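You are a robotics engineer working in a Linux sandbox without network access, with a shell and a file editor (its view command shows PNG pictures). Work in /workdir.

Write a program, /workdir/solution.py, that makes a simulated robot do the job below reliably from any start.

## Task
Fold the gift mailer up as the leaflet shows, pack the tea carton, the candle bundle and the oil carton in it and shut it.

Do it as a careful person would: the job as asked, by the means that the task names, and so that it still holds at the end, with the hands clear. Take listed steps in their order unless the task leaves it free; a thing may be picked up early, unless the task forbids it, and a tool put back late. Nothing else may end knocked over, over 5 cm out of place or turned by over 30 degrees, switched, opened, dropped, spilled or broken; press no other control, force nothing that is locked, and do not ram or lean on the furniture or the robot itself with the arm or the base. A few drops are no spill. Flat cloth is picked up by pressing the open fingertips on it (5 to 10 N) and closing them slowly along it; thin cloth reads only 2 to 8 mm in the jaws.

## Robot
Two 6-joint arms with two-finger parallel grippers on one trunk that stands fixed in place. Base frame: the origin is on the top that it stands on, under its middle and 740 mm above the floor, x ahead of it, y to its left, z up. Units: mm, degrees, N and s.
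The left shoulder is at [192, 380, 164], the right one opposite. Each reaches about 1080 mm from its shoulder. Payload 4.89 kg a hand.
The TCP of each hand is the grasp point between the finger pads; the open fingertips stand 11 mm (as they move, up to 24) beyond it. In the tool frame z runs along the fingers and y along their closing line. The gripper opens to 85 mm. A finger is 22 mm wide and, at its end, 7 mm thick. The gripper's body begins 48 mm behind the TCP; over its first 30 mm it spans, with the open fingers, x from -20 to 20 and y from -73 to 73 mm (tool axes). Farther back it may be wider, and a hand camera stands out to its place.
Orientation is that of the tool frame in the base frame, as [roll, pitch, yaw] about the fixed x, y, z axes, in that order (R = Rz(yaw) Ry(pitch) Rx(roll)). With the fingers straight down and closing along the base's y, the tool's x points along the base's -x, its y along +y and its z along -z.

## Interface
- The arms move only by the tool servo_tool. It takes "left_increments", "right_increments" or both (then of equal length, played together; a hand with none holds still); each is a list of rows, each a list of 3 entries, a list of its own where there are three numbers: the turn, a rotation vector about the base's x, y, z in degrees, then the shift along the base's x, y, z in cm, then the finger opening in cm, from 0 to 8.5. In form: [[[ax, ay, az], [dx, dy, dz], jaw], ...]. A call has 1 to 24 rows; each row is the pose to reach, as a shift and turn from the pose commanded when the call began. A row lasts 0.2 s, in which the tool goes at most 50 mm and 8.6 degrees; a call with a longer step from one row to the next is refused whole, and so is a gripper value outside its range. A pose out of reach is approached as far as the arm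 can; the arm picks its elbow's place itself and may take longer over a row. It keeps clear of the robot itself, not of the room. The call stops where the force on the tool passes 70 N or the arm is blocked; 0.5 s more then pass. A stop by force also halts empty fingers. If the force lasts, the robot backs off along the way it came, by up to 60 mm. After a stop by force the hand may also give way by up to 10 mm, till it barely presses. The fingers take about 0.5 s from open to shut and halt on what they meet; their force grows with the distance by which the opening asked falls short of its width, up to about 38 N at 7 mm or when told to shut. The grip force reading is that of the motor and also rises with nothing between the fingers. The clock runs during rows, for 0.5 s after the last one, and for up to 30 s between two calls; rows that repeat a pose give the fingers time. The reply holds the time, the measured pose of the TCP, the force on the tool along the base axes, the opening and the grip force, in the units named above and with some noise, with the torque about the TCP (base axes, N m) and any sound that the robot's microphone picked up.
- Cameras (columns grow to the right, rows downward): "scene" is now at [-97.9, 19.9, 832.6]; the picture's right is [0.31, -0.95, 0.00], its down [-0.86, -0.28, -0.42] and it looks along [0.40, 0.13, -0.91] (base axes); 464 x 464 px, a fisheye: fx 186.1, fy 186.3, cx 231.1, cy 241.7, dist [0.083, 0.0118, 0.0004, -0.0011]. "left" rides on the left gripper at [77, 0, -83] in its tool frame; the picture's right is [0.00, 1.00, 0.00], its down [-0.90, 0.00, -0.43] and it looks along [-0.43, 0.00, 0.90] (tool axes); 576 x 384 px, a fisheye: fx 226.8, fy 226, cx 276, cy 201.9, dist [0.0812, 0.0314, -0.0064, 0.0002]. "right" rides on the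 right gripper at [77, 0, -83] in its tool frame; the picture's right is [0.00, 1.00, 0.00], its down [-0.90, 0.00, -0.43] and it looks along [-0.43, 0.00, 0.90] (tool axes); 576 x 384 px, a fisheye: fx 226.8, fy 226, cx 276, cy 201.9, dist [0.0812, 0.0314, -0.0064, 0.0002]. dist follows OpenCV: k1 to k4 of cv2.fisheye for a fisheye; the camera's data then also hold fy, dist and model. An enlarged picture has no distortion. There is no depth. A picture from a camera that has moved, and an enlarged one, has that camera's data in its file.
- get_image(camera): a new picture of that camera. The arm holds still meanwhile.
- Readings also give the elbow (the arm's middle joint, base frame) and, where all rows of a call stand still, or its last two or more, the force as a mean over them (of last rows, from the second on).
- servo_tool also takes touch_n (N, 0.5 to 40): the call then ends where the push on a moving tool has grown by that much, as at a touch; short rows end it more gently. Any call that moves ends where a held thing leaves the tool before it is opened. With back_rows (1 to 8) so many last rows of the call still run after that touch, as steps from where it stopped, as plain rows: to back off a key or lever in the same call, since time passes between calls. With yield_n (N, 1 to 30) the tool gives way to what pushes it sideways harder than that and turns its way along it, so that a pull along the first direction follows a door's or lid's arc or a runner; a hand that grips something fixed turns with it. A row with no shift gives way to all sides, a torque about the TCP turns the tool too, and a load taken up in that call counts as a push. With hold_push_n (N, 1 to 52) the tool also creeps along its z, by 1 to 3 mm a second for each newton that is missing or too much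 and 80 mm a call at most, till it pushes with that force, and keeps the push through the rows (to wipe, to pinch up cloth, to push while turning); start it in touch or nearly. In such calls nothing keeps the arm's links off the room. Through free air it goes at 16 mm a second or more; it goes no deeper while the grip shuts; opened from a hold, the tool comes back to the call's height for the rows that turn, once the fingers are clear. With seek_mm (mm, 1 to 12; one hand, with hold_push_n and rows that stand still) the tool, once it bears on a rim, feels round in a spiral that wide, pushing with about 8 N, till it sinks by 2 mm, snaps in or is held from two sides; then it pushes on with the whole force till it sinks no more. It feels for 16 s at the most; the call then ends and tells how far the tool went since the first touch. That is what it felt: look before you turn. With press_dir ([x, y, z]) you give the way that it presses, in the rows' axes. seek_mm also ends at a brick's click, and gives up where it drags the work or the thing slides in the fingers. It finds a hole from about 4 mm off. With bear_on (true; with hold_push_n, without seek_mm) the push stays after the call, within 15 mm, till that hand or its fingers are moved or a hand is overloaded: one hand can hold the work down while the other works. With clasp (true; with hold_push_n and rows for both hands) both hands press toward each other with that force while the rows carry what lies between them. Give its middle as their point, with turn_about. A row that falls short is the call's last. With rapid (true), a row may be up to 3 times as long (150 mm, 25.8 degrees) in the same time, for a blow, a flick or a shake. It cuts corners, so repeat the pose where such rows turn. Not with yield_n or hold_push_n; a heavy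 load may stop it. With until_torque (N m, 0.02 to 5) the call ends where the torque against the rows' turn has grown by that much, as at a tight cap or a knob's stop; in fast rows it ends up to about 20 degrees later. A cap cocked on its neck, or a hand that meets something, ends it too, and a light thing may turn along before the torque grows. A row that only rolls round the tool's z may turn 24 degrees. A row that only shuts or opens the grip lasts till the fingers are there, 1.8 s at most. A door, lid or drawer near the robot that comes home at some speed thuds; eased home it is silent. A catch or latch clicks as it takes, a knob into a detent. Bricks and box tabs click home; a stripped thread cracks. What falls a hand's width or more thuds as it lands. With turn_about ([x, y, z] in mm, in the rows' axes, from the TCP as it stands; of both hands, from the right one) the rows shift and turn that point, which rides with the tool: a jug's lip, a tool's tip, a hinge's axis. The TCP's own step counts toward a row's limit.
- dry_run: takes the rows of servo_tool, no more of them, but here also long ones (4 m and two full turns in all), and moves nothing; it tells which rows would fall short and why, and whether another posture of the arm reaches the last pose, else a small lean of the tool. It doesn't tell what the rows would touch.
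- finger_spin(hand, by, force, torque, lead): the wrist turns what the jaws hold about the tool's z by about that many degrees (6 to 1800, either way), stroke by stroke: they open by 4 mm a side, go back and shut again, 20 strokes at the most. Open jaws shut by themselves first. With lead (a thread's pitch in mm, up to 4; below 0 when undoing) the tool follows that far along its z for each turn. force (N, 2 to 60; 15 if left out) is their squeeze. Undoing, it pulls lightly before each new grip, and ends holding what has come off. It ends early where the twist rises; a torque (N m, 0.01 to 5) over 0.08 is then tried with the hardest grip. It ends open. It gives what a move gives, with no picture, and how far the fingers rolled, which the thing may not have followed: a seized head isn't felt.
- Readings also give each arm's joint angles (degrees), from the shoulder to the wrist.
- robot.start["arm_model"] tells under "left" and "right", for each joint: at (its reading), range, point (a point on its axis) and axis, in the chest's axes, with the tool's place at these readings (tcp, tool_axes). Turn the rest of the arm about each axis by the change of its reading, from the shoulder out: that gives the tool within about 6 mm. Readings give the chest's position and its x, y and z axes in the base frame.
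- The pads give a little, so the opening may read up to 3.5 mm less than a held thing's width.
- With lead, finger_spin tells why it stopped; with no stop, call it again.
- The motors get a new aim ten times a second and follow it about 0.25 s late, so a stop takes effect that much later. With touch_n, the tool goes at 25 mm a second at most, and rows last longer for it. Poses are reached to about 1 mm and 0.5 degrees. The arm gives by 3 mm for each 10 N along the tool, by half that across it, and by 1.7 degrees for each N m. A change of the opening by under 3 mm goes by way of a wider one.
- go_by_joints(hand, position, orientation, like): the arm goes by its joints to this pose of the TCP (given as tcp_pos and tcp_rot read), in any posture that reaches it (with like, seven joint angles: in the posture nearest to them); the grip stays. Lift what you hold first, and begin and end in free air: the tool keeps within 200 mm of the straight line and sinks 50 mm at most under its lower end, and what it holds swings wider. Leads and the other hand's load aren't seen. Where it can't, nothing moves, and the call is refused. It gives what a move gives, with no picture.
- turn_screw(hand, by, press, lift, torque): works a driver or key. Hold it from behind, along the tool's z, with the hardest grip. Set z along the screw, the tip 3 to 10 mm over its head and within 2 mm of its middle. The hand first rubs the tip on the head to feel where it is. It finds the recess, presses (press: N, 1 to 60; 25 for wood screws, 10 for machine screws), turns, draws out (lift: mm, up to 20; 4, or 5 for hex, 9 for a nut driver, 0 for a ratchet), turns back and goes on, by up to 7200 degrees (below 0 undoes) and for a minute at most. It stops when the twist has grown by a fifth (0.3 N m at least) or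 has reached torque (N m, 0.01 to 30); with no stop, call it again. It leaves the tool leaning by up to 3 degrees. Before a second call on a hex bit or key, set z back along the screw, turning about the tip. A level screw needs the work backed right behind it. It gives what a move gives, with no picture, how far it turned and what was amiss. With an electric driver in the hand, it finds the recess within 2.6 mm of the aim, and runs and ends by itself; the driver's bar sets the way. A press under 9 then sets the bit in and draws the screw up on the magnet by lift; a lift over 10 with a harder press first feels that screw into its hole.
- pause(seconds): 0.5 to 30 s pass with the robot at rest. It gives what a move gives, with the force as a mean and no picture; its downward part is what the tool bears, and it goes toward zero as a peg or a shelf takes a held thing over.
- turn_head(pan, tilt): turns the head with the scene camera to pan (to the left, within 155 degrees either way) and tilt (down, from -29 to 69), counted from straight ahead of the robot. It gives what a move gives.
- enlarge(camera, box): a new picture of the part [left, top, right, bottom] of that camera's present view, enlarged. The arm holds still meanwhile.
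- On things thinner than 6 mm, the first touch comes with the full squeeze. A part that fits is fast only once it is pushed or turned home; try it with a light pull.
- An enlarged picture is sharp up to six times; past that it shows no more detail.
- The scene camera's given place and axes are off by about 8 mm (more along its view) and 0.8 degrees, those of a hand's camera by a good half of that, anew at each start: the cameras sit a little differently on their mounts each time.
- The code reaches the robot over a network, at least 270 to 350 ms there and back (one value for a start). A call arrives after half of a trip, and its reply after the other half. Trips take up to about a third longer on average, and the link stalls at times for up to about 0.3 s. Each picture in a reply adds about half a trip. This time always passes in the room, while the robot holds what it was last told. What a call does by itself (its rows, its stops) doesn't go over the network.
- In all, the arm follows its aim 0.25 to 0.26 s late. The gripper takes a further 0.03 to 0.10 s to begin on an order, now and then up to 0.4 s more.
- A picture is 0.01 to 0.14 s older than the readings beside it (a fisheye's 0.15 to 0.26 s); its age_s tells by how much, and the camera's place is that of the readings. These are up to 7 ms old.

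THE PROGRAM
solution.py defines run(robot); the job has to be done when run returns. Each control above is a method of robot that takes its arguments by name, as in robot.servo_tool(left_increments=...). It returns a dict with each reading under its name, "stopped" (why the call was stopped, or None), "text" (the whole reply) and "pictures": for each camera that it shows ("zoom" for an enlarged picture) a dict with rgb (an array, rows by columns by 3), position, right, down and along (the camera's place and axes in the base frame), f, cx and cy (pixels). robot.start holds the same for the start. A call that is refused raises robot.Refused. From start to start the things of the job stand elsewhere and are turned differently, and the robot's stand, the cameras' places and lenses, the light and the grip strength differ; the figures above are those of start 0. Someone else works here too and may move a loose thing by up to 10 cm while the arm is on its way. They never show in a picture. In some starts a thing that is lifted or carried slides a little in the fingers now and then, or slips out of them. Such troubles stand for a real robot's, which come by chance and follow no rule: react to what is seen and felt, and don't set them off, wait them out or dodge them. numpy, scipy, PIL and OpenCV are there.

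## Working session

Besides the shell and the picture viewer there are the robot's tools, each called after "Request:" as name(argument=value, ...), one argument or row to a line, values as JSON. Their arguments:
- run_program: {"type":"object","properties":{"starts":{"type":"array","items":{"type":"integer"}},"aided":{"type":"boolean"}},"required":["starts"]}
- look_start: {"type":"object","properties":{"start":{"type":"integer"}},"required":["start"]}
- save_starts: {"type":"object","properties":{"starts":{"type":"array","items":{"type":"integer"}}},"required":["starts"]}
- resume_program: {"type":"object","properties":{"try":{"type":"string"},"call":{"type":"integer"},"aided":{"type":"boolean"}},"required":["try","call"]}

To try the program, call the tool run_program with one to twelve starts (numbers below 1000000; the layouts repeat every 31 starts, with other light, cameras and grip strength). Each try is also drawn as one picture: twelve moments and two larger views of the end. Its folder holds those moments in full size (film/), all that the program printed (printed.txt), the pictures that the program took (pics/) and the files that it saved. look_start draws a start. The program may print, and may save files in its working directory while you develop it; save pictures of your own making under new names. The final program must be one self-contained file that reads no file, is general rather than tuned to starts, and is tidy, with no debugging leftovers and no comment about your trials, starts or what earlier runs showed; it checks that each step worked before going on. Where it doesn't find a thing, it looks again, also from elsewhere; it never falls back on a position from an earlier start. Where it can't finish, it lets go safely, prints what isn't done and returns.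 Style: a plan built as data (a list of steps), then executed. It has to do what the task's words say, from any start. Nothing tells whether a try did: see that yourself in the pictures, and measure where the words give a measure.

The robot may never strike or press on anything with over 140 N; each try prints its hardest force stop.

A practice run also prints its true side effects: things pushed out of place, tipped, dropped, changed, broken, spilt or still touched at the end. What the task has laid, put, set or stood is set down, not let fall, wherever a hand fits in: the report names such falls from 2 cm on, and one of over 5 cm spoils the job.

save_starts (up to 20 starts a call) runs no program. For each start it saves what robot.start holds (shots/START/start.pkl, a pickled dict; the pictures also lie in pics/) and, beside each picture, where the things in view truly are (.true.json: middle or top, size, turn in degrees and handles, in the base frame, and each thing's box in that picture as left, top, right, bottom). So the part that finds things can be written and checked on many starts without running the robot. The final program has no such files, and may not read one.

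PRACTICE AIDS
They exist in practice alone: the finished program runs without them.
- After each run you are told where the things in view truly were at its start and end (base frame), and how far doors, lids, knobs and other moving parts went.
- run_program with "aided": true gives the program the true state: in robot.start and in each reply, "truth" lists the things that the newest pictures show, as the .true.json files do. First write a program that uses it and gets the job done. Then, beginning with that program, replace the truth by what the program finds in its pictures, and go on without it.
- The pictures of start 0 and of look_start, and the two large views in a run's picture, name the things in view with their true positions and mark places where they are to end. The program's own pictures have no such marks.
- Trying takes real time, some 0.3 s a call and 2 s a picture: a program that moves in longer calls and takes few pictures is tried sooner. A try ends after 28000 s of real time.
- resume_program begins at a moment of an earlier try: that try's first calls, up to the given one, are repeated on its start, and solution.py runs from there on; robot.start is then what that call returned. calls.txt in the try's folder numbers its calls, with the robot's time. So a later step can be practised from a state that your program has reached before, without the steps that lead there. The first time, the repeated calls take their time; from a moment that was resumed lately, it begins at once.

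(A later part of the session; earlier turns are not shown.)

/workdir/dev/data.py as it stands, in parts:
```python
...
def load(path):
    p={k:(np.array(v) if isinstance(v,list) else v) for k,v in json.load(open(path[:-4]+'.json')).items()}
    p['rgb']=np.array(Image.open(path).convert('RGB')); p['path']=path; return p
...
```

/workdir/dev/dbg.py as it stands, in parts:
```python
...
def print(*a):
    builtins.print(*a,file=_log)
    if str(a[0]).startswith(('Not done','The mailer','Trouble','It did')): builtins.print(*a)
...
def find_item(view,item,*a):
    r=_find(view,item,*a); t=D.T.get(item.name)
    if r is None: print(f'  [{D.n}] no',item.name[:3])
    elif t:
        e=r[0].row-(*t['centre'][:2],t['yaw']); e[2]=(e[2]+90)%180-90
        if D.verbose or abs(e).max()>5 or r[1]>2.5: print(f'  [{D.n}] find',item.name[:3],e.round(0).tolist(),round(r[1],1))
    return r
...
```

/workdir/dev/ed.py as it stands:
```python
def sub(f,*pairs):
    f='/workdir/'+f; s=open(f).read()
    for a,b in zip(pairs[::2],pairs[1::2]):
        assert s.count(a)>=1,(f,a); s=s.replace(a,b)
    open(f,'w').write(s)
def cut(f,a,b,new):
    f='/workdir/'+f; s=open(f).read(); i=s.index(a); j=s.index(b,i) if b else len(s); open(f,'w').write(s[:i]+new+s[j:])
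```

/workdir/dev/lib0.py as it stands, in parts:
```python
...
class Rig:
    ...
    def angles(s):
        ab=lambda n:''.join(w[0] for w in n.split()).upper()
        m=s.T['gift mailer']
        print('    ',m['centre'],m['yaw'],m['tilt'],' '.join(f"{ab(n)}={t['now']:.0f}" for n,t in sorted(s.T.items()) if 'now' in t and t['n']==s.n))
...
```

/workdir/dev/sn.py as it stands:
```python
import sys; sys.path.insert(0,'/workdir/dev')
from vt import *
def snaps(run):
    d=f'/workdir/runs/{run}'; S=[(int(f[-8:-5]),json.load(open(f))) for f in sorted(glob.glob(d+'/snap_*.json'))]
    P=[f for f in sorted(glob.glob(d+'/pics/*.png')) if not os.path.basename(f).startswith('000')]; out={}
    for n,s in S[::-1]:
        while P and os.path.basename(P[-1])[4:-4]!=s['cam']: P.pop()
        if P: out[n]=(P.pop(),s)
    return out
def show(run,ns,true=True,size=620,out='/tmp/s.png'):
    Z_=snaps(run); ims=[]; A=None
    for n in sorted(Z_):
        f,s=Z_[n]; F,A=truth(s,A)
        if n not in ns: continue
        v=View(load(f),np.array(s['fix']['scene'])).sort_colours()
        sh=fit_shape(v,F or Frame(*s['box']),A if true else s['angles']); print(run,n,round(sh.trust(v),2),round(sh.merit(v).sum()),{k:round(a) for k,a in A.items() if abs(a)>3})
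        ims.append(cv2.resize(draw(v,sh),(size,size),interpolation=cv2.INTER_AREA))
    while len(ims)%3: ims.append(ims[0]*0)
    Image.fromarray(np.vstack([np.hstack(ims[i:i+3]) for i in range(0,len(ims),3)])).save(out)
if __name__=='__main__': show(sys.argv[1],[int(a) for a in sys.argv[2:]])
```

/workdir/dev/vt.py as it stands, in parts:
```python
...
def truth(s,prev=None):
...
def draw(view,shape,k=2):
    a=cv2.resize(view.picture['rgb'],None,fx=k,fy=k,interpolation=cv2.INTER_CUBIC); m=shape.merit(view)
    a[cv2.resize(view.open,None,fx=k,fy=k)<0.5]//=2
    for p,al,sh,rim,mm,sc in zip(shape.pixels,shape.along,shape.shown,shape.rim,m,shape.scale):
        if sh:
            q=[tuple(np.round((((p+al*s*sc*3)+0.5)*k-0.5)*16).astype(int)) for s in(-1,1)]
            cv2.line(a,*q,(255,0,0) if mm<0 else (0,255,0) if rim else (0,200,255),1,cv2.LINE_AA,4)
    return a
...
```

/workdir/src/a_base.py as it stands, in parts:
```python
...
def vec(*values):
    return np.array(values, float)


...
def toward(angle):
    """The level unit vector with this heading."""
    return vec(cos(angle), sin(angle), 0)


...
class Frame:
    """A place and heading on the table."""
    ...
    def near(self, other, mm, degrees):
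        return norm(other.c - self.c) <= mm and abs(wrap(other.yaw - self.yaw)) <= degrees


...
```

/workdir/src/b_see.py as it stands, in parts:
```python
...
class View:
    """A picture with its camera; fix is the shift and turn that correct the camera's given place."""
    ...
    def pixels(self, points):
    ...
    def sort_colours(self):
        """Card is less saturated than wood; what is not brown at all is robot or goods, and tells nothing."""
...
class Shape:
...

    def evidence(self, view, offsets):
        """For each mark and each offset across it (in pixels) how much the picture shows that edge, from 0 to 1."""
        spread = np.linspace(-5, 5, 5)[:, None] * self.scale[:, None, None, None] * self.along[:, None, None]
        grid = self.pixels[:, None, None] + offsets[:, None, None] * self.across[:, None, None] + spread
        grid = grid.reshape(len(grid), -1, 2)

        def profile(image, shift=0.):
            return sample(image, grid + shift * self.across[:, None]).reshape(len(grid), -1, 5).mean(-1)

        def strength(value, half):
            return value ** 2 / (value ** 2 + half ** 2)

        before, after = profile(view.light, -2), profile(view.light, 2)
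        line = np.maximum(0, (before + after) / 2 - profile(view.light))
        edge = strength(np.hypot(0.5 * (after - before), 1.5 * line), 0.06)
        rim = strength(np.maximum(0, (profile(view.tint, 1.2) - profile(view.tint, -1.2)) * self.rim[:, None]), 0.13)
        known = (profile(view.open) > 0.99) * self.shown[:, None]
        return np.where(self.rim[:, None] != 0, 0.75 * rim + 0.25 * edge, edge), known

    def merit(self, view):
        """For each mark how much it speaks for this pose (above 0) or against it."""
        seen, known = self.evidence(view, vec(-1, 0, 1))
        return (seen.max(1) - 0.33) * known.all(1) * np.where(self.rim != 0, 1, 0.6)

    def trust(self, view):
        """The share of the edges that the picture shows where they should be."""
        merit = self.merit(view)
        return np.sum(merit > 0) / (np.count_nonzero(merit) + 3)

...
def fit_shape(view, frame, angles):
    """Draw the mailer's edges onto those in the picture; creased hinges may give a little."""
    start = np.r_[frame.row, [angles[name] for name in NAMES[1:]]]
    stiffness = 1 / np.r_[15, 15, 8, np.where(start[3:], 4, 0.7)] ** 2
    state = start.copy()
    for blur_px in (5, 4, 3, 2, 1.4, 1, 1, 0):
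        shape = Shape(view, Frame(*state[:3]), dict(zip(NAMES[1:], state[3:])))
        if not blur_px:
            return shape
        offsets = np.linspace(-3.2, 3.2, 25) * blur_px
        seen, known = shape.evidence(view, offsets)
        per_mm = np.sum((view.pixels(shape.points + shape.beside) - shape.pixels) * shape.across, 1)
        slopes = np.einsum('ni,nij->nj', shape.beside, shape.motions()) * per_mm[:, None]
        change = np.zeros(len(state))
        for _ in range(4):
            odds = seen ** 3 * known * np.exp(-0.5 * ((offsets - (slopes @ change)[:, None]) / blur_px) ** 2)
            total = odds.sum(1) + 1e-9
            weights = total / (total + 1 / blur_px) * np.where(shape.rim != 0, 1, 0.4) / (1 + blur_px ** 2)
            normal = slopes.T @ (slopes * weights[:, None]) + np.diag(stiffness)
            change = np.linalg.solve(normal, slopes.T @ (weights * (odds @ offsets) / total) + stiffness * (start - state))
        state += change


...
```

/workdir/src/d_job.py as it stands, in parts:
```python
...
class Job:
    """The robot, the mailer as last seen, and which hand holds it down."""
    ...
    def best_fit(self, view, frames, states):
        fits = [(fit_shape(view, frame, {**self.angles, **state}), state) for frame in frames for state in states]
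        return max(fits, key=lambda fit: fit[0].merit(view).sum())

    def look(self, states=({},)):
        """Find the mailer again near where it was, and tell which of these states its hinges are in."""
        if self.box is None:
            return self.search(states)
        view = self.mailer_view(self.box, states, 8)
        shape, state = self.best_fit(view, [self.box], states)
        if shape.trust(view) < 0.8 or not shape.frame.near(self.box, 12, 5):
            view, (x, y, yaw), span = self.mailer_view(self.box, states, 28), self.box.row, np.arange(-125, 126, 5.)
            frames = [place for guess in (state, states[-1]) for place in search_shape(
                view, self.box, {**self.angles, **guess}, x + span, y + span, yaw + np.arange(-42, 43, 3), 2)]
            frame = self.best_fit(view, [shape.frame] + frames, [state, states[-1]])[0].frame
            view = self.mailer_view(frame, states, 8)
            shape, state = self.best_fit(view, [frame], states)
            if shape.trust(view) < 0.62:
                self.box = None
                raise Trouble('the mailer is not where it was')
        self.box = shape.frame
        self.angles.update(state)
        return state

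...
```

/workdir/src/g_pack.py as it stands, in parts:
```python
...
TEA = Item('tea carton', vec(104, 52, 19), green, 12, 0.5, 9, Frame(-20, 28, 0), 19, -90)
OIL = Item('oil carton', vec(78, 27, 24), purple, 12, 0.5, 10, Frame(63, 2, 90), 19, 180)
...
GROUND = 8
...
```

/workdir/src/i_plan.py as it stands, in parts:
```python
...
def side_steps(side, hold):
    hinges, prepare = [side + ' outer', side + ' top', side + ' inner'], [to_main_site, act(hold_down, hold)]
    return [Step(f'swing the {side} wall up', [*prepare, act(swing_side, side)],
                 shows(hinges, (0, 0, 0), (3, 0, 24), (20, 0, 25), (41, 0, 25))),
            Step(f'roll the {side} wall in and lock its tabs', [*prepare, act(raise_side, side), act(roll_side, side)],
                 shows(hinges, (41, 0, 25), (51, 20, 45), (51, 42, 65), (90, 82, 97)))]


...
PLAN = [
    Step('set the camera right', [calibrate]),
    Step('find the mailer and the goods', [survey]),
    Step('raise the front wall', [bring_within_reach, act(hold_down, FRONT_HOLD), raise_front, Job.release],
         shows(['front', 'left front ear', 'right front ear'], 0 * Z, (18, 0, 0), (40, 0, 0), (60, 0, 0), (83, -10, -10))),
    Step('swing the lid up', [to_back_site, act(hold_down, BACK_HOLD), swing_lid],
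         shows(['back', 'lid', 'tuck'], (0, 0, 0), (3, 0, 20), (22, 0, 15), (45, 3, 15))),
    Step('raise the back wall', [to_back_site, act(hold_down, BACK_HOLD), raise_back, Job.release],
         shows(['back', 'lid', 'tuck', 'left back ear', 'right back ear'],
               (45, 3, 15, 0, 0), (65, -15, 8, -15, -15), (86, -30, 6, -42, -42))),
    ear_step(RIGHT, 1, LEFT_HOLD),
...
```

```bash
cd /workdir; cat > lg.sh <<'E'
#!/bin/bash
for d in runs/$1_*; do echo "== $d"; grep -v "heard click, click$" $d/log.txt | awk '/ ok /&&!/pack|shut|goods|camera/{next} {print}' | cut -c1-${2:-130} | sed 's/  */ /g; s/, /,/g'; done
E
chmod +x lg.sh; ./lg.sh 073
```

```text
== runs/073_start0
[28] t=47 ok set the camera right [[-2.52,-3.05,-9.24,-0.69,-0.41,0.25],[2.6,-2.2,0.9,0.0,0.1,-0.0],[-1.0,1.4,-0.3,
 [32] look4 err [-0.1,-0.8,-0.4] [] | 206,221,y106 
 [34] find tea [-1.0,-0.0,-3.0] 2.8
[42] t=81 ok find the mailer and the goods [315. 0. -90.]
 [42] push left (152-92j) 180 224.0 from [206.0,220.0,106.0]
 [53] push left (205+56j) 270 160.0 from [191.0,80.0,71.0]
 [60] STOP stopped in row 3 (left hand): the force on the tool passed its limit at 70 N (the readings are from 
Trouble while trying to raise the front wall: stopped in row 3 (left hand): the force on the tool passed its limit at 70 N (the re
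 [63] look1 err [0.4,-0.4,0.4] [0,0,0] | 214,41,y51 
 [88] look1 err [-0.0,-0.5,-0.0] [83,-10,-10] | 214,41,y51 F87 LFE-16 RFE-16
 [117] look1 err [-1.0,0.3,0.2] [45,3,15] | 291,-13,y0 B31 F78 L18 T17
 [129] look1 err [-0.6,-0.1,0.0] [86,-30,6,-42,-42] | 291,-13,y0 B89 LBE-41 L-32 RBE-41 T12
 [154] look1 err [-0.7,-0.4,0.3] [82] | 315,0,y-90 B82 F87 RBE91
 [162] look1 err [0.4,-0.1,0.3] [82] | 315,0,y-90 F82 RBE73 RFE89
 [179] look1 err [-0.8,-0.3,0.3] [82] | 316,1,y-90 B76 LBE87
 [187] look1 err [0.4,0.1,0.3] [82] | 316,1,y-90 LBE70 LFE90
 [199] look1 err [0.5,0.4,0.3] [41,0,25] | 316,1,y-90 LBE87 LI26 LO40
 [206] STOP stopped in row 8 (left hand): the held thing left the tool; the commanded pose is now the measured o
 [215] look1 err [-0.1,-0.8,-0.0] [90,82,97] | 317,2,y-90 B90 F87 LBE90 LI99 LO90 LT80 L-28
 [237] look1 err [0.6,-0.2,-0.2] [41,0,25] | 317,1,y-90 B85 RBE90 RI26 RO25
 [247] look1 err [1.1,0.6,-0.1] [90,82,97] | 318,0,y-90 RI97 RO90 RT82
[267] t=703 ok pack the candle bundle can [-21,-26,13] y178 t0
[285] t=743 ok pack the tea carton tea [-20,24,13] y-180 t0 | can [-21,-37,13] y-178 t0
 [302] find oil [6.0,0.0,2.0] 1.8
[302] t=781 ok pack the oil carton tea [-23,24,13] y-180 t0 | can [-20,-37,13] y-178 t0 | oil [61,5,15] y-90 t0
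 [316] look1 err [1.9,0.1,-0.1] [50] | 315,1,y-90 RG90
It did not work to fold the right wing in.
 [330] look1 err [1.7,0.1,0.0] [50] | 312,0,y-90 
It did not work to fold the right wing in.
 [344] look1 err [1.1,0.6,0.2] [50] | 309,-1,y-90 
It did not work to fold the right wing in.
 [358] look1 err [0.6,0.1,-0.3] [89] | 306,-3,y-89 
 [372] look1 err [0.5,0.6,0.4] [89] | 303,-1,y-90 LG91
 [396] STOP stopped in row 4 (left hand): the held thing left the tool; the commanded pose is now the measured o
 [399] look1 err [-0.8,-0.2,0.2] [92,88] | 302,-2,y-91 B91 F84 L91 T88
[399] t=1043 ok tuck the flap in and shut the lid tea [-23,22,13] y-179 t0 | can [-19,-37,13] y-180 t0 | oil [61,4,15] y-90 
The mailer is folded,packed and shut.
== runs/073_start17
[27] t=47 ok set the camera right [[1.12,-4.68,2.79,-0.25,-0.76,-0.22],[6.4,-4.6,3.0,0.1,0.1,-0.0],[-4.4,2.6,0.3,-0
 [31] look4 err [0.1,-0.5,-0.6] [] | 300,289,y76 
[41] t=82 ok find the mailer and the goods [315. 0. -90.]
 [41] push left (238+0j) 180 128.0 from [300.0,288.0,75.0]
 [50] push left (205+56j) 270 96.0 from [253.0,185.0,61.0]
 [62] look3 err [-0.3,-0.9,-0.1] [] | 262,170,y54 
 [89] look1 err [-0.1,-0.3,0.3] [83,-10,-10] | 262,170,y53 F87 LFE-13 RFE-13
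 [118] look1 err [-1.3,0.5,0.0] [45,3,15] | 292,-16,y0 B31 F80 L18 T17
 [130] look1 err [-0.7,-0.2,-0.2] [86,-30,6,-42,-42] | 292,-16,y0 B89 LBE-41 L-32 RBE-41 T12
 [155] look1 err [-0.7,-0.2,0.2] [82] | 315,1,y-90 B82 F87 RBE91
 [163] look1 err [-0.8,-0.5,0.2] [82] | 315,1,y-90 F81 RBE74 RFE90
 [180] look1 err [-0.5,0.6,0.0] [82] | 316,1,y-90 B74 LBE87
 [188] look1 err [0.2,0.5,0.1] [82] | 316,1,y-90 LBE70 LFE88
 [200] look1 err [-0.6,0.8,0.1] [41,0,25] | 317,1,y-90 LBE87 LI25 LO40
 [207] STOP stopped in row 7 (left hand): the held thing left the tool; the commanded pose is now the measured o
 [215] look1 err [-0.2,0.8,-0.3] [90,82,97] | 318,1,y-90 B90 F87 LBE90 LI95 LO90 LT84 L-29
 [237] look1 err [0.7,0.4,-0.4] [41,0,25] | 318,1,y-90 B85 RBE89 RI30 RO23
 [247] look1 err [0.2,0.1,0.4] [90,82,97] | 319,1,y-91 RI99 RO90 RT81
 [266] find can [6.0,-0.0,-1.0] 3.1
[266] t=702 ok pack the candle bundle can [-20,-30,13] y-179 t0
 [282] SHORT left row 9 (row 9: the arm would meet the robot's body; short by 8.0 mm and 0.0 degrees)
 [283] SHORT left row 11 (row 11: the arm would meet the robot's body; short by 6.0 mm and 0.0 degrees)
 [284] SHORT left row 1 (row 1: the arm would meet the robot's body; short by 5.0 mm and 0.0 degrees)
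 [285] SHORT left row 1 (row 1: the arm would meet the robot's body; short by 5.0 mm and 0.0 degrees)
Trouble while trying to pack the tea carton: the tea carton did not go in.
 [287] SHORT left row 2 (row 2: the arm would meet the robot's body; short by 10.0 mm and 0.0 degrees)
 [288] SHORT left row 1 (row 1: the arm would meet the robot's body; short by 31.0 mm and 0.0 degrees)
 [291] no tea
 [292] SHORT left row 1 (row 1: the arm would meet the robot's body; short by 36.0 mm and 0.0 degrees)
Trouble while trying to pack the tea carton: the left hand does not get there.
 [293] STOP stopped in row 4 (left hand): the arm was blocked (arm near the robot's body); the commanded pose is
While withdrawing: stopped in row 4 (left hand): the arm was blocked (arm near the robot's body)
 [294] SHORT left row 1 (row 1: the arm would meet the robot's body; short by 24.0 mm and 0.0 degrees)
 [296] no tea
 [297] SHORT left row 1 (row 1: the arm would meet the robot's body; short by 29.0 mm and 0.0 degrees)
Trouble while trying to pack the tea carton: the left hand does not get there.
 [298] SHORT left row 3 (row 3: the arm would meet the robot's body; short by 10.0 mm and 0.0 degrees)
 [301] no tea
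 [304] find tea [-0.0,-5.0,-1.0] 0.9
[319] t=814 ok pack the tea carton tea [-17,24,13] y179 t0 | can [-20,-37,13] y-176 t0
 [322] find oil [-10.0,-1.0,1.0] 3.7
 [325] find oil [-10.0,-1.0,1.0] 3.6
 [328] find oil [-9.0,-1.0,1.0] 3.5
 [331] find oil [-9.0,-1.0,4.0] 3.4
[345] t=863 ok pack the oil carton tea [-22,24,13] y179 t0 | can [-20,-37,13] y-176 t0 | oil [61,12,15] y-91 t0
 [360] look1 err [1.5,0.5,-0.2] [50] | 315,1,y-91 RG90
It did not work to fold the right wing in.
 [374] look1 err [1.6,0.5,-0.1] [89] | 310,1,y-91 
 [388] look1 err [1.5,2.0,-0.6] [89] | 305,0,y-90 LG89
 [412] STOP stopped in row 4 (left hand): the held thing left the tool; the commanded pose is now the measured o
 [415] look1 err [0.6,1.0,-0.2] [92,88] | 302,-2,y-93 B91 F84 L91 T88
[415] t=1054 ok tuck the flap in and shut the lid tea [-23,23,13] y179 t0 | can [-21,-36,13] y-180 t0 | oil [59,11,15] y-91 
The mailer is folded,packed and shut.
== runs/073_start27
[27] t=47 ok set the camera right [[3.46,-0.63,14.42,-0.07,-0.23,0.37],[1.5,-3.4,1.6,0.1,0.0,-0.0],[1.6,-2.5,1.7,0.
 [31] look4 err [0.6,-0.7,-0.0] [] | 200,227,y113 
[41] t=82 ok find the mailer and the goods [272. 0. -90.]
 [41] push left (152-92j) 180 320.0 from [201.0,226.0,113.0]
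 [53] push left (205+56j) 270 96.0 from [177.0,29.0,63.0]
 [62] push left (205+56j) 270 64.0 from [184.0,19.0,58.0]
 [98] look1 err [-0.2,-0.4,-0.3] [83,-10,-10] | 194,-6,y47 F87 LFE-15 RFE-15
 [127] look1 err [-0.7,-0.0,0.0] [22,0,15] | 282,-17,y0 B32 F80 L16 T16
It did not work to swing the lid up.
 [131] look1 err [-0.6,-0.5,0.2] [45,3,15] | 282,-16,y0 L4
 [143] look1 err [-0.7,0.1,0.4] [86,-30,6,-42,-42] | 283,-18,y-1 B88 LBE-41 L-32 RBE-41 T12
 [169] look1 err [0.2,-0.6,-0.2] [82] | 272,-3,y-90 B74 F87 RBE86
 [177] look1 err [0.7,-0.5,-0.2] [82] | 272,-3,y-90 F83 RBE69 RFE88
 [195] look1 err [-0.5,0.3,-0.2] [82] | 273,-3,y-90 LBE88
 [203] look1 err [0.5,-0.2,-0.2] [82] | 273,-2,y-90 F79 LBE70 LFE88
 [215] look1 err [0.9,0.4,-0.2] [20,0,25] | 273,-3,y-90 LBE88 LI27 LO40
It did not work to swing the left wall up.
 [219] look1 err [0.0,0.3,-0.1] [20,0,25] | 274,-3,y-90 
It did not work to swing the left wall up.
 [223] look1 err [-0.0,-0.1,-0.2] [41,0,25] | 274,-2,y-90 LO43
 [237] look1 err [0.5,0.6,0.1] [90,82,97] | 275,-2,y-91 B90 F87 LI98 LO90 LT82 L-30
 [260] look1 err [0.6,0.4,-0.1] [41,0,25] | 275,-3,y-91 B84 RBE86 RI32 RO23
 [263] STOP stopped in row 7 (right hand): the held thing left the tool; the commanded pose is now the measured 
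 [272] look1 err [-0.2,-0.4,0.1] [90,82,97] | 276,-3,y-91 RBE90 RI96 RO90 RT84
 [292] find can [7.0,3.0,1.0] 3.3
[292] t=786 ok pack the candle bundle can [-19,-33,13] y-1 t0
[310] t=827 ok pack the tea carton tea [-14,26,13] y-1 t0 | can [-19,-41,13] y0 t0
 [327] find oil [6.0,1.0,2.0] 1.6
[327] t=864 ok pack the oil carton tea [-21,27,13] y-1 t0 | can [-19,-41,13] y0 t0 | oil [64,5,15] y90 t0
 [341] look1 err [0.9,1.1,0.1] [89] | 270,-4,y-91 RG91
 [355] look1 err [0.7,1.7,0.3] [89] | 265,-3,y-91 LG90
 [379] STOP stopped in row 4 (left hand): the held thing left the tool; the commanded pose is now the measured o
 [385] look3 err [0.4,-0.1,-0.4] [92,88] | 266,-3,y-90 B91 F84 L91 T88
[385] t=1013 ok tuck the flap in and shut the lid tea [-21,26,13] y-2 t0 | can [-19,-37,13] y0 t0 | oil [64,5,15] y89 t0
The mailer is folded,packed and shut.
== runs/073_start9
[27] t=45 ok set the camera right [[2.21,0.67,5.91,-0.03,0.5,0.21],[2.0,4.4,-1.3,-0.1,0.0,-0.0],[1.5,-3.8,1.8,0.1,
 [31] look4 err [-1.3,-0.5,0.1] [] | 332,233,y114 
[41] t=78 ok find the mailer and the goods [315. 0. -90.]
 [41] push left (-137+171j) 33 32.0 from [331.0,233.0,114.0]
 [51] push left (238+0j) 180 224.0 from [320.0,236.0,108.0]
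 [62] push left (-205-56j) 90 224.0 from [331.0,39.0,83.0]
 [103] look1 err [-0.7,-0.7,0.2] [83,-10,-10] | 246,49,y46 F87 LFE-13 RFE-13
 [133] look1 err [-1.0,0.3,0.2] [45,3,15] | 291,-16,y0 B30 F79 L19 T17
 [145] look1 err [-1.5,-0.6,-0.0] [86,-30,6,-42,-42] | 292,-16,y0 B89 LBE-42 L-32 RBE-42 T12
 [170] look1 err [-0.9,-0.1,0.1] [82] | 316,-1,y-90 B82 F87 RBE91
 [178] look1 err [-0.4,-0.1,0.1] [82] | 316,-1,y-90 F80 RBE73 RFE89
 [195] look1 err [-1.0,-0.3,0.1] [82] | 317,0,y-90 B75 LBE87
 [203] look1 err [-0.2,-0.2,0.2] [82] | 317,0,y-90 LBE70 LFE90
 [215] look1 err [-0.6,-0.5,0.1] [20,0,25] | 318,0,y-90 LBE87 LI26 LO41
It did not work to swing the left wall up.
 [219] look1 err [-1.0,-0.3,0.2] [41,0,25] | 318,0,y-90 
 [233] look1 err [0.1,-0.2,0.2] [90,82,97] | 318,0,y-90 B90 F87 LBE90 LI99 LO90 LT80 L-29
 [255] look1 err [0.5,0.1,-0.1] [41,0,25] | 318,-1,y-90 B85 RBE90 RI27 RO26
 [265] look1 err [-0.5,-0.1,-0.2] [90,82,97] | 319,-1,y-90 RI95 RO90 RT85
 [285] find can [6.0,2.0,-0.0] 3.4
[285] t=742 ok pack the candle bundle can [-18,-30,13] y0 t0
[303] t=782 ok pack the tea carton tea [-19,24,13] y0 t0 | can [-18,-36,13] y0 t0
 [320] find oil [5.0,1.0,2.0] 1.8
[320] t=819 ok pack the oil carton tea [-24,24,13] y0 t0 | can [-18,-36,13] y0 t0 | oil [62,3,15] y90 t0
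 [334] look1 err [0.5,0.0,0.4] [89] | 312,0,y-91 RG90
 [348] look1 err [0.8,0.4,-0.3] [89] | 307,-1,y-90 LG90
 [372] STOP stopped in row 4 (left hand): the held thing left the tool; the commanded pose is now the measured o
 [375] look1 err [-0.0,-0.0,-0.8] [92,88] | 308,-1,y-90 B91 F84 L91 T88
[375] t=962 ok tuck the flap in and shut the lid tea [-24,23,13] y0 t0 | can [-18,-37,13] y0 t0 | oil [62,1,15] y89 t0
The mailer is folded,packed and shut.
```

```bash
cd /workdir; cat > /tmp/w.py <<'E'
import sys; sys.path.insert(0,'/workdir/dev')
from sn import *
ims=[]
for run,n,names,rows in (('073_start0',316,['right wing'],[0,25,50,65,78,89,100]),('073_start27',215,['left outer','left inner'],[(0,0),(3,24),(20,25),(30,25),(41,25),(50,25)]),('073_start9',215,['left outer','left inner'],[(0,0),(3,24),(20,25),(30,25),(41,25),(50,25)])):
    Z_=snaps(run); f,s=Z_[n]; v=View(load(f),np.array(s['fix']['scene'])).sort_colours(); o=[]
    for r in rows:
        sh=fit_shape(v,Frame(*s['box']),{**s['angles'],**dict(zip(names,np.atleast_1d(r)))}); o.append((r,round(sh.merit(v).sum(),1),[round(sh.angles[k]) for k in names]))
        if r in (50,89,(20,25),(41,25)): ims.append(cv2.resize(draw(v,sh),(620,620),interpolation=cv2.INTER_AREA))
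    print(run,o)
Image.fromarray(np.vstack([np.hstack(ims[0::2]),np.hstack(ims[1::2])])).save('/tmp/s.png')
E
python3 /tmp/w.py
```

```text
073_start0 [(0, np.float64(93.2), [0]), (25, np.float64(93.6), [25]), (50, np.float64(94.1), [50]), (65, np.float64(94.6), [65]), (78, np.float64(94.9), [79]), (89, np.float64(92.8), [93]), (100, np.float64(92.7), [102])]
073_start27 [((0, 0), np.float64(73.3), [0, 0]), ((3, 24), np.float64(72.5), [1, 24]), ((20, 25), np.float64(96.6), [38, 28]), ((30, 25), np.float64(96.4), [40, 27]), ((41, 25), np.float64(96.3), [41, 26]), ((50, 25), np.float64(96.5), [41, 25])]
073_start9 [((0, 0), np.float64(82.9), [0, 0]), ((3, 24), np.float64(82.9), [1, 24]), ((20, 25), np.float64(108.4), [39, 28]), ((30, 25), np.float64(107.6), [40, 27]), ((41, 25), np.float64(108.0), [41, 25]), ((50, 25), np.float64(108.8), [42, 25])]
```

View /tmp/s.png

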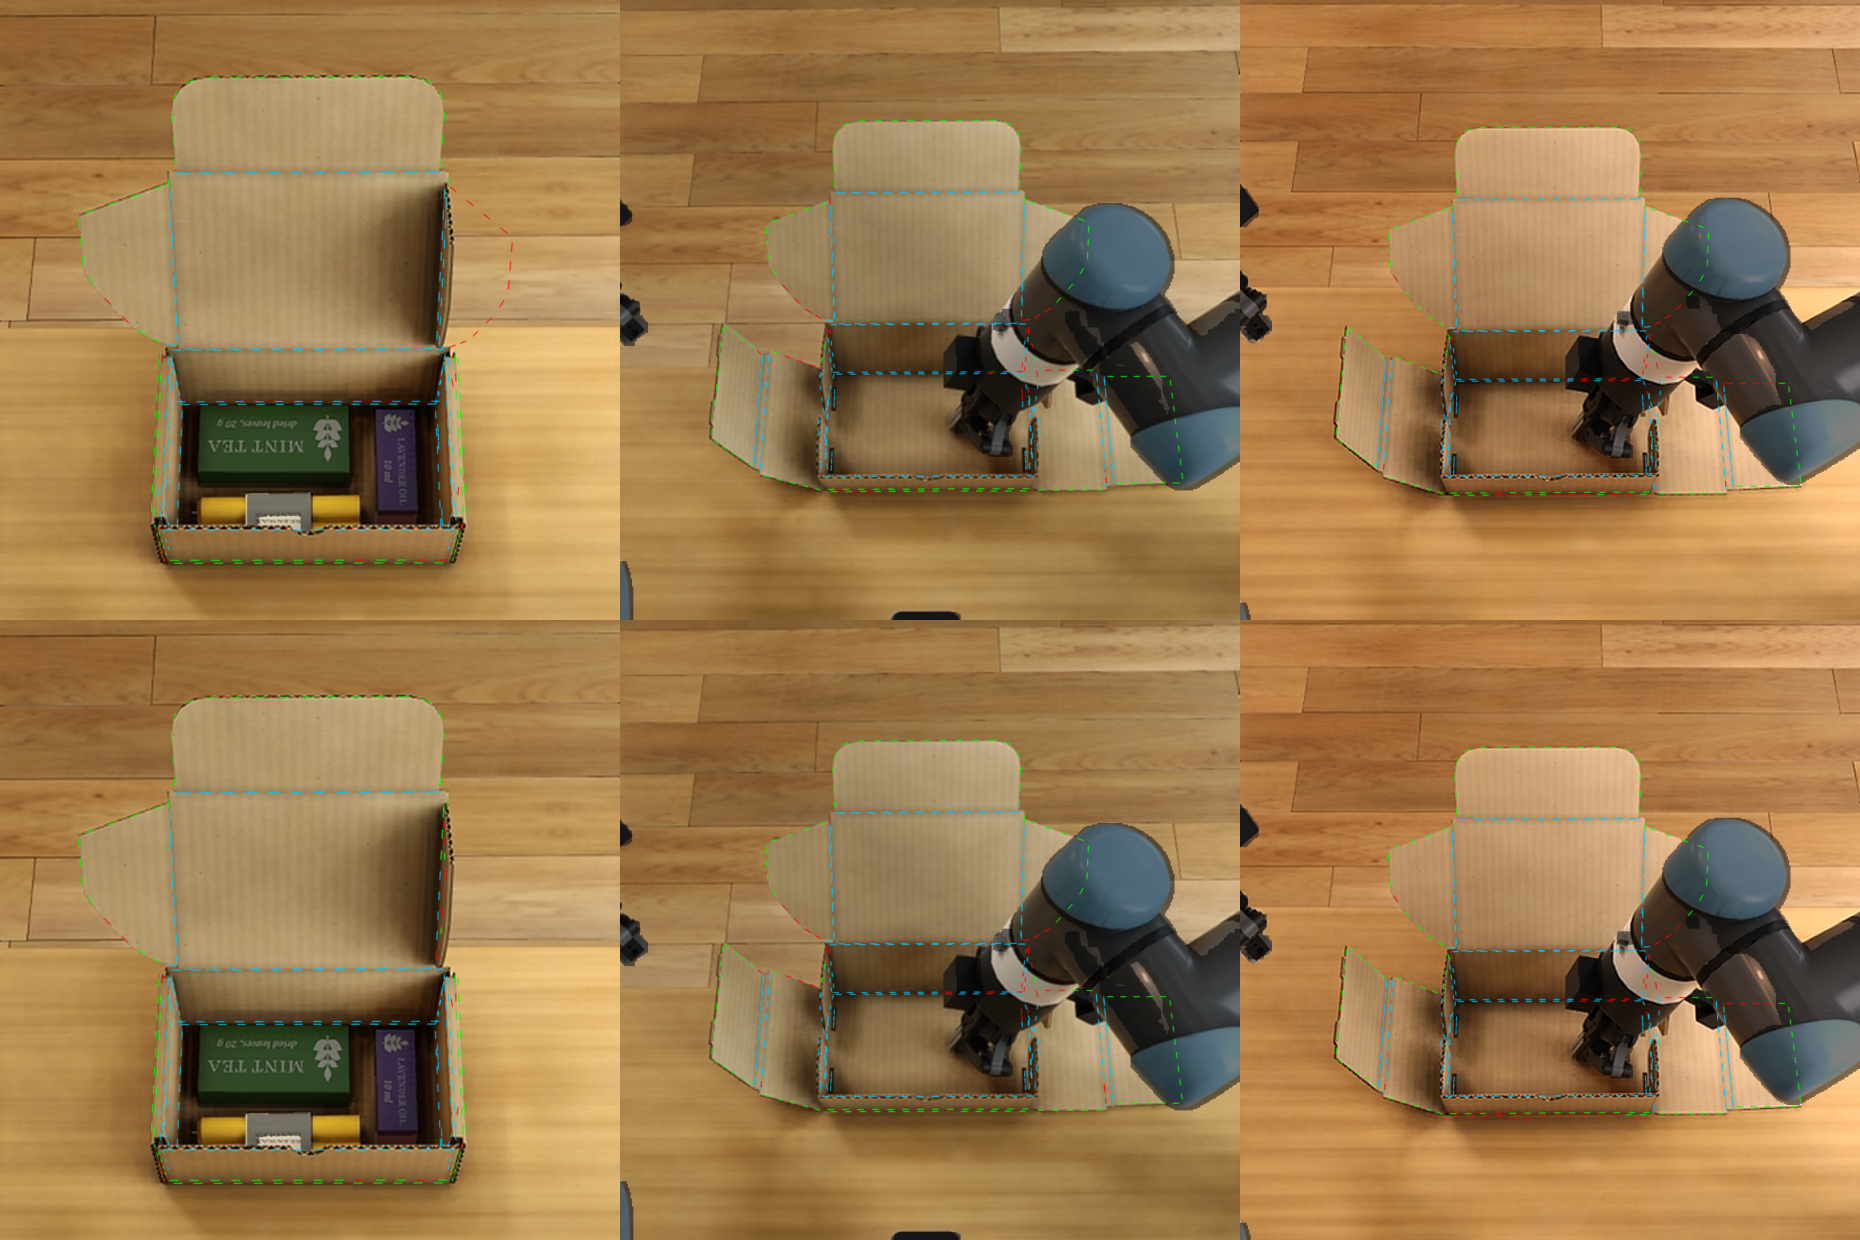

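```bash
cd /workdir; cat > /tmp/e.py <<'E'
import sys; sys.path.insert(0,'/workdir/dev')
from ed import *
sub('src/b_see.py','''    def evidence(self, view, offsets):
        """For each mark and each offset across it (in pixels) how much the picture shows that edge, from 0 to 1."""''',
'''    def evidence(self, view, offsets):
        """For each mark and each offset across it (in pixels): how much the picture shows that edge there,
        how much it shows any edge, both from 0 to 1, and whether nothing hides the spot."""''',
'0.75 * rim + 0.25 * edge, edge), known','0.75 * rim + 0.25 * edge, edge), edge, known',
'''        seen, known = self.evidence(view, vec(-1, 0, 1))
        return (seen.max(1) - 0.33)''','''        seen, edge, known = self.evidence(view, vec(-1, 0, 1))
        return (np.maximum(seen, 0.7 * edge).max(1) - 0.33)''',
'seen, known = shape.evidence','seen, _, known = shape.evidence')
sub('src/d_job.py','''        fits = [(fit_shape(view, frame, {**self.angles, **state}), state) for frame in frames for state in states]
        return max(fits, key=lambda fit: fit[0].merit(view).sum())
''','''        """The best fit from any of these places and states, and the state that is nearest to it."""
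        shape = max((fit_shape(view, frame, {**self.angles, **state}) for frame in frames for state in states),
                    key=lambda shape: shape.merit(view).sum())
        return shape, min(states, key=lambda state: sum((shape.angles[name] - state[name]) ** 2 for name in state))
''')
sub('src/i_plan.py','(0, 0, 0), (3, 0, 20), (22, 0, 15), (45, 3, 15))','(0, 0, 0), (3, 0, 20), (8, 12, 17), (31, 18, 17))',
'(45, 3, 15, 0, 0), (65','(31, 18, 17, 0, 0), (45, 3, 15, 0, 0), (65',
'(0, 0, 0), (3, 0, 24), (20, 0, 25), (41, 0, 25))','(0, 0, 0), (3, 0, 24), (36, 0, 26))',
'(41, 0, 25), (51, 20','(36, 0, 26), (51, 20')
E
python3 /tmp/e.py; cat > dev/chk.py <<'E'
import sys,re; sys.path.insert(0,'/workdir/dev')
from sn import *
ST={s.name:s.check.__closure__[0].cell_contents for s in PLAN if s.check and isinstance(s.check.__closure__[0].cell_contents,list)}
rng=np.random.default_rng(0); G=[];Bd=[]
for run in sys.argv[1:]:
    Z_=snaps(run); A=None; AA={}
    for n in sorted(Z_): F,A=truth(Z_[n][1],A); AA[n]=F,dict(A)
    last=None; o=''
    for n in sorted(Z_):
        f,s=Z_[n]; F,A=AA[n]
        if s['cam']!='zoom' or s['tag'] not in ST or F is None or s['box'] is None: continue
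        st=ST[s['tag']]; v=View(load(f),np.array(s['fix']['scene'])).sort_colours()
        j=Job.__new__(Job); j.angles=s['angles']; B=Frame(*s['box'])
        if not B.near(F,12,5): continue
        sh,state=j.best_fit(v,[B],st); want=min(st,key=lambda q:sum((A[k]-q[k])**2 for k in q))
        ms=[fit_shape(v,B,{**j.angles,**q}).merit(v).sum() for q in st]; G.append(sh.trust(v))
        marg=ms[-1]-max(ms[:-1])
        if (state is st[-1])!=(want is st[-1]) or abs(marg)<3: print(run,n,s['tag'][:28],'WRONG'*((state is st[-1])!=(want is st[-1])),[round(A[k]) for k in st[0]],[round(sh.angles[k]) for k in st[0]],np.round(ms).astype(int).tolist())
        d=toward(rng.uniform(0,360))*rng.uniform(15,70); b=fit_shape(v,Frame(*(F.row+(d[0],d[1],rng.normal()*5))),{**j.angles,**want})
        if not b.frame.near(F,6,3): Bd.append(b.trust(v))
print(len(G),np.percentile(G,[0,3,10,50]).round(2),np.percentile(Bd,[100,97,90,50]).round(2))
E
time python3 dev/chk.py 073_start0 073_start9 073_start17 073_start27
```

```text
073_start0 88 raise the front wall WRONG [0, 0, 0] [83, -12, -16] [107, 107, 108, 110, 130]
073_start0 117 swing the lid up  [31, 0, 17] [29, 9, 17] [59, 68, 120, 121]
073_start0 129 raise the back wall WRONG [31, 0, 17, 0, 0] [90, -35, 14, -42, -42] [54, 64, 63, 124]
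073_start0 131 fold the right back ear in  [0] [-12] [117, 118, 117, 117, 118]
073_start0 154 fold the right back ear in  [91] [85] [97, 97, 94, 96, 99]
073_start0 162 fold the right front ear in  [89] [83] [89, 92, 90, 90, 95]
073_start0 187 fold the left front ear in  [90] [83] [111, 115, 114, 114, 117]
073_start0 215 roll the left wall in and lo WRONG [90, 0, 99] [90, 83, 97] [78, 81, 78, 102]
073_start0 237 swing the right wall up WRONG [0, 0, 26] [40, 0, 25] [77, 76, 104]
073_start0 247 roll the right wall in and l WRONG [90, 0, 97] [89, 83, 97] [69, 72, 68, 96]
073_start0 316 fold the right wing in  [90] [93] [99, 99, 100, 103]
073_start0 330 fold the right wing in  [90] [93] [100, 101, 102, 104]
073_start0 344 fold the right wing in  [90] [93] [101, 101, 102, 105]
073_start9 103 raise the front wall WRONG [0, 0, 0] [82, -14, -14] [112, 112, 114, 116, 136]
073_start9 133 swing the lid up  [30, 0, 17] [29, 8, 16] [65, 69, 127, 128]
073_start9 145 raise the back wall WRONG [30, 0, 17, 0, 0] [90, -35, 13, -42, -42] [67, 67, 68, 130]
073_start9 147 fold the right back ear in  [0] [-13] [121, 123, 121, 121, 122]
073_start9 170 fold the right back ear in  [91] [85] [99, 100, 97, 99, 101]
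073_start9 178 fold the right front ear in  [89] [84] [94, 97, 95, 95, 98]
073_start9 203 fold the left front ear in  [90] [83] [113, 117, 114, 114, 119]
073_start9 233 roll the left wall in and lo WRONG [90, 0, 99] [90, 83, 97] [80, 83, 78, 102]
073_start9 255 swing the right wall up WRONG [0, 0, 27] [39, 0, 26] [84, 84, 103]
073_start9 265 roll the right wall in and l WRONG [90, 0, 95] [89, 83, 97] [67, 70, 66, 94]
073_start17 89 raise the front wall WRONG [0, 0, 0] [84, -11, -14] [94, 94, 95, 98, 117]
073_start17 118 swing the lid up  [31, 0, 17] [29, 8, 16] [51, 54, 106, 108]
073_start17 130 raise the back wall WRONG [31, 0, 17, 0, 0] [90, -35, 13, -42, -42] [53, 54, 53, 114]
073_start17 132 fold the right back ear in  [-41] [-13] [112, 112, 111, 111, 112]
073_start17 155 fold the right back ear in  [91] [86] [87, 87, 85, 86, 88]
073_start17 163 fold the right front ear in  [90] [84] [80, 83, 81, 81, 85]
073_start17 188 fold the left front ear in  [88] [83] [97, 101, 99, 99, 103]
073_start17 215 roll the left wall in and lo WRONG [90, 0, 95] [90, 83, 97] [70, 73, 69, 90]
073_start17 237 swing the right wall up WRONG [0, 0, 30] [37, 0, 27] [79, 80, 97]
073_start17 247 roll the right wall in and l WRONG [90, 0, 99] [89, 86, 100] [64, 67, 61, 96]
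073_start27 98 raise the front wall WRONG [0, 0, 0] [84, -11, -11] [85, 85, 86, 88, 108]
073_start27 127 swing the lid up  [32, 0, 16] [29, 7, 15] [55, 56, 106, 108]
073_start27 131 swing the lid up  [34, 0, 16] [31, 7, 15] [50, 53, 108, 109]
073_start27 143 raise the back wall WRONG [34, 0, 16, 0, 0] [90, -36, 13, -42, -42] [55, 57, 56, 115]
073_start27 145 fold the right back ear in  [0] [-14] [109, 110, 109, 109, 110]
073_start27 177 fold the right front ear in  [88] [84] [81, 84, 82, 82, 85]
073_start27 203 fold the left front ear in  [88] [83] [99, 100, 101, 101, 103]
073_start27 237 roll the left wall in and lo WRONG [90, 0, 98] [90, 82, 97] [69, 71, 68, 88]
073_start27 260 swing the right wall up WRONG [1, 0, 0] [34, 0, 28] [79, 80, 91]
073_start27 272 roll the right wall in and l WRONG [90, 0, 96] [89, 83, 97] [55, 58, 55, 80]
073_start27 341 fold the right wing in  [91] [91] [90, 90, 91, 93]
151 [0.88 0.9  0.92 0.96] [0.91 0.85 0.67 0.48]
real	2m0.954s
user	2m0.632s
sys	0m0.236s
```

```bash
cd /workdir; sed -i 's/< 0.8 or not shape/< 0.86 or not shape/; s/< 0.62:/< 0.7:/; s/> 0.72:/> 0.8:/' src/d_job.py; grep -n "trust" src/d_job.py; sed -i 's/if d<20: note(f.{h}.{a}-own {b}.,d)/if d<70: note(f"{h}.{a}-own {b}",d)/' dev/kin.py; sed -n '267,304p' runs/073_start17/calls.txt | awk '{printf "%s:%s:%s ",$1,$2,substr($4,1,5)}'; echo; Q=70 python3 mock.py 17 | grep "put_in" | grep own | cut -c1-150
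```

```text
71:        if shape.trust(view) < 0.86 or not shape.frame.near(self.box, 12, 5):
78:            if shape.trust(view) < 0.7:
96:                if shape.trust(view) > 0.8:
267:707.2:servo 268:708.6:pause 269:709.0:get_i 270:710.6:servo 271:714.5:servo 272:716.4:servo 273:717.9:servo 274:723.5:servo 275:724.6:servo 276:725.0:enlar 277:727.8:servo 278:731.1:servo 279:732.5:servo 280:734.2:servo 281:740.0:servo 282:742.7:servo 283:745.7:servo 284:747.3:servo 285:748.5:servo 286:750.0:servo 287:751.3:servo 288:752.4:servo 289:757.5:servo 290:758.0:enlar 291:758.6:enlar 292:760.4:servo 293:762.0:servo 294:763.1:servo 295:763.5:enlar 296:764.1:enlar 297:765.9:servo 298:767.5:servo 299:773.0:servo 300:773.5:enlar 301:774.2:enlar 302:779.3:servo 303:780.7:pause 304:781.0:get_i 
   !! 206 put_in: left.palm-own sh 64
   !! 228 put_in/pick: left.w2-own up 68
   !! 231 put_in: left.cam-own sh 50, left.cam-own up 57
```

```bash
cd /workdir; cat > /tmp/w.py <<'E'
import sys; sys.path.insert(0,'/workdir/dev')
from sn import *
def show_item(run,n,it,k=2):
    f,s=snaps(run)[n]; cam=s['cam']; v=View(load(f),np.array(s['fix']['scene' if cam=='zoom' else cam]))
    a=cv2.resize(v.picture['rgb'],None,fx=k,fy=k,interpolation=cv2.INTER_CUBIC)
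    t=[t for t in s['truth'] if t['name']==it.name]
    def dr(F,z,c):
        for zz in(-.5,.5):
            P=v.pixels(F(np.array([(x,y,zz) for x,y in((-.5,-.5),(.5,-.5),(.5,.5),(-.5,.5))])*it.size+Z*z)); cv2.polylines(a,[np.rint((P+.5)*k).astype(np.int32)],True,c,1,cv2.LINE_AA)
    if t:
        t=t[0]; F=Frame(*t['centre'][:2],t['yaw']); dr(F,t['centre'][2],(0,255,255)); r=find_item(v,it,F.c,220,GROUND)
        if r: dr(r[0],GROUND+it.size[2]/2,(255,0,0)); print(n,t['centre'],(r[0].row-F.row).round(1),r[1])
    return cv2.resize(a,(int(a.shape[1]*560/a.shape[0]),560),interpolation=cv2.INTER_AREA)
if __name__=='__main__':
    R='073_start17'
    a=np.hstack([show_item(R,269,TEA),show_item(R,276,TEA)]); b=np.hstack([show_item(R,322,OIL),show_item(R,291,TEA)])
    Image.fromarray(np.vstack([a,b])).save('/tmp/s.png')
E
cp /tmp/w.py dev/it.py; python3 /tmp/w.py
```

```text
269 [173.0, 595.0, 18.0] [ -0.6   1.3 179.6] 0.8017443703710456
322 [138.0, 666.0, 20.0] [ -9.   -1.5 184.9] 3.548844364752256
```

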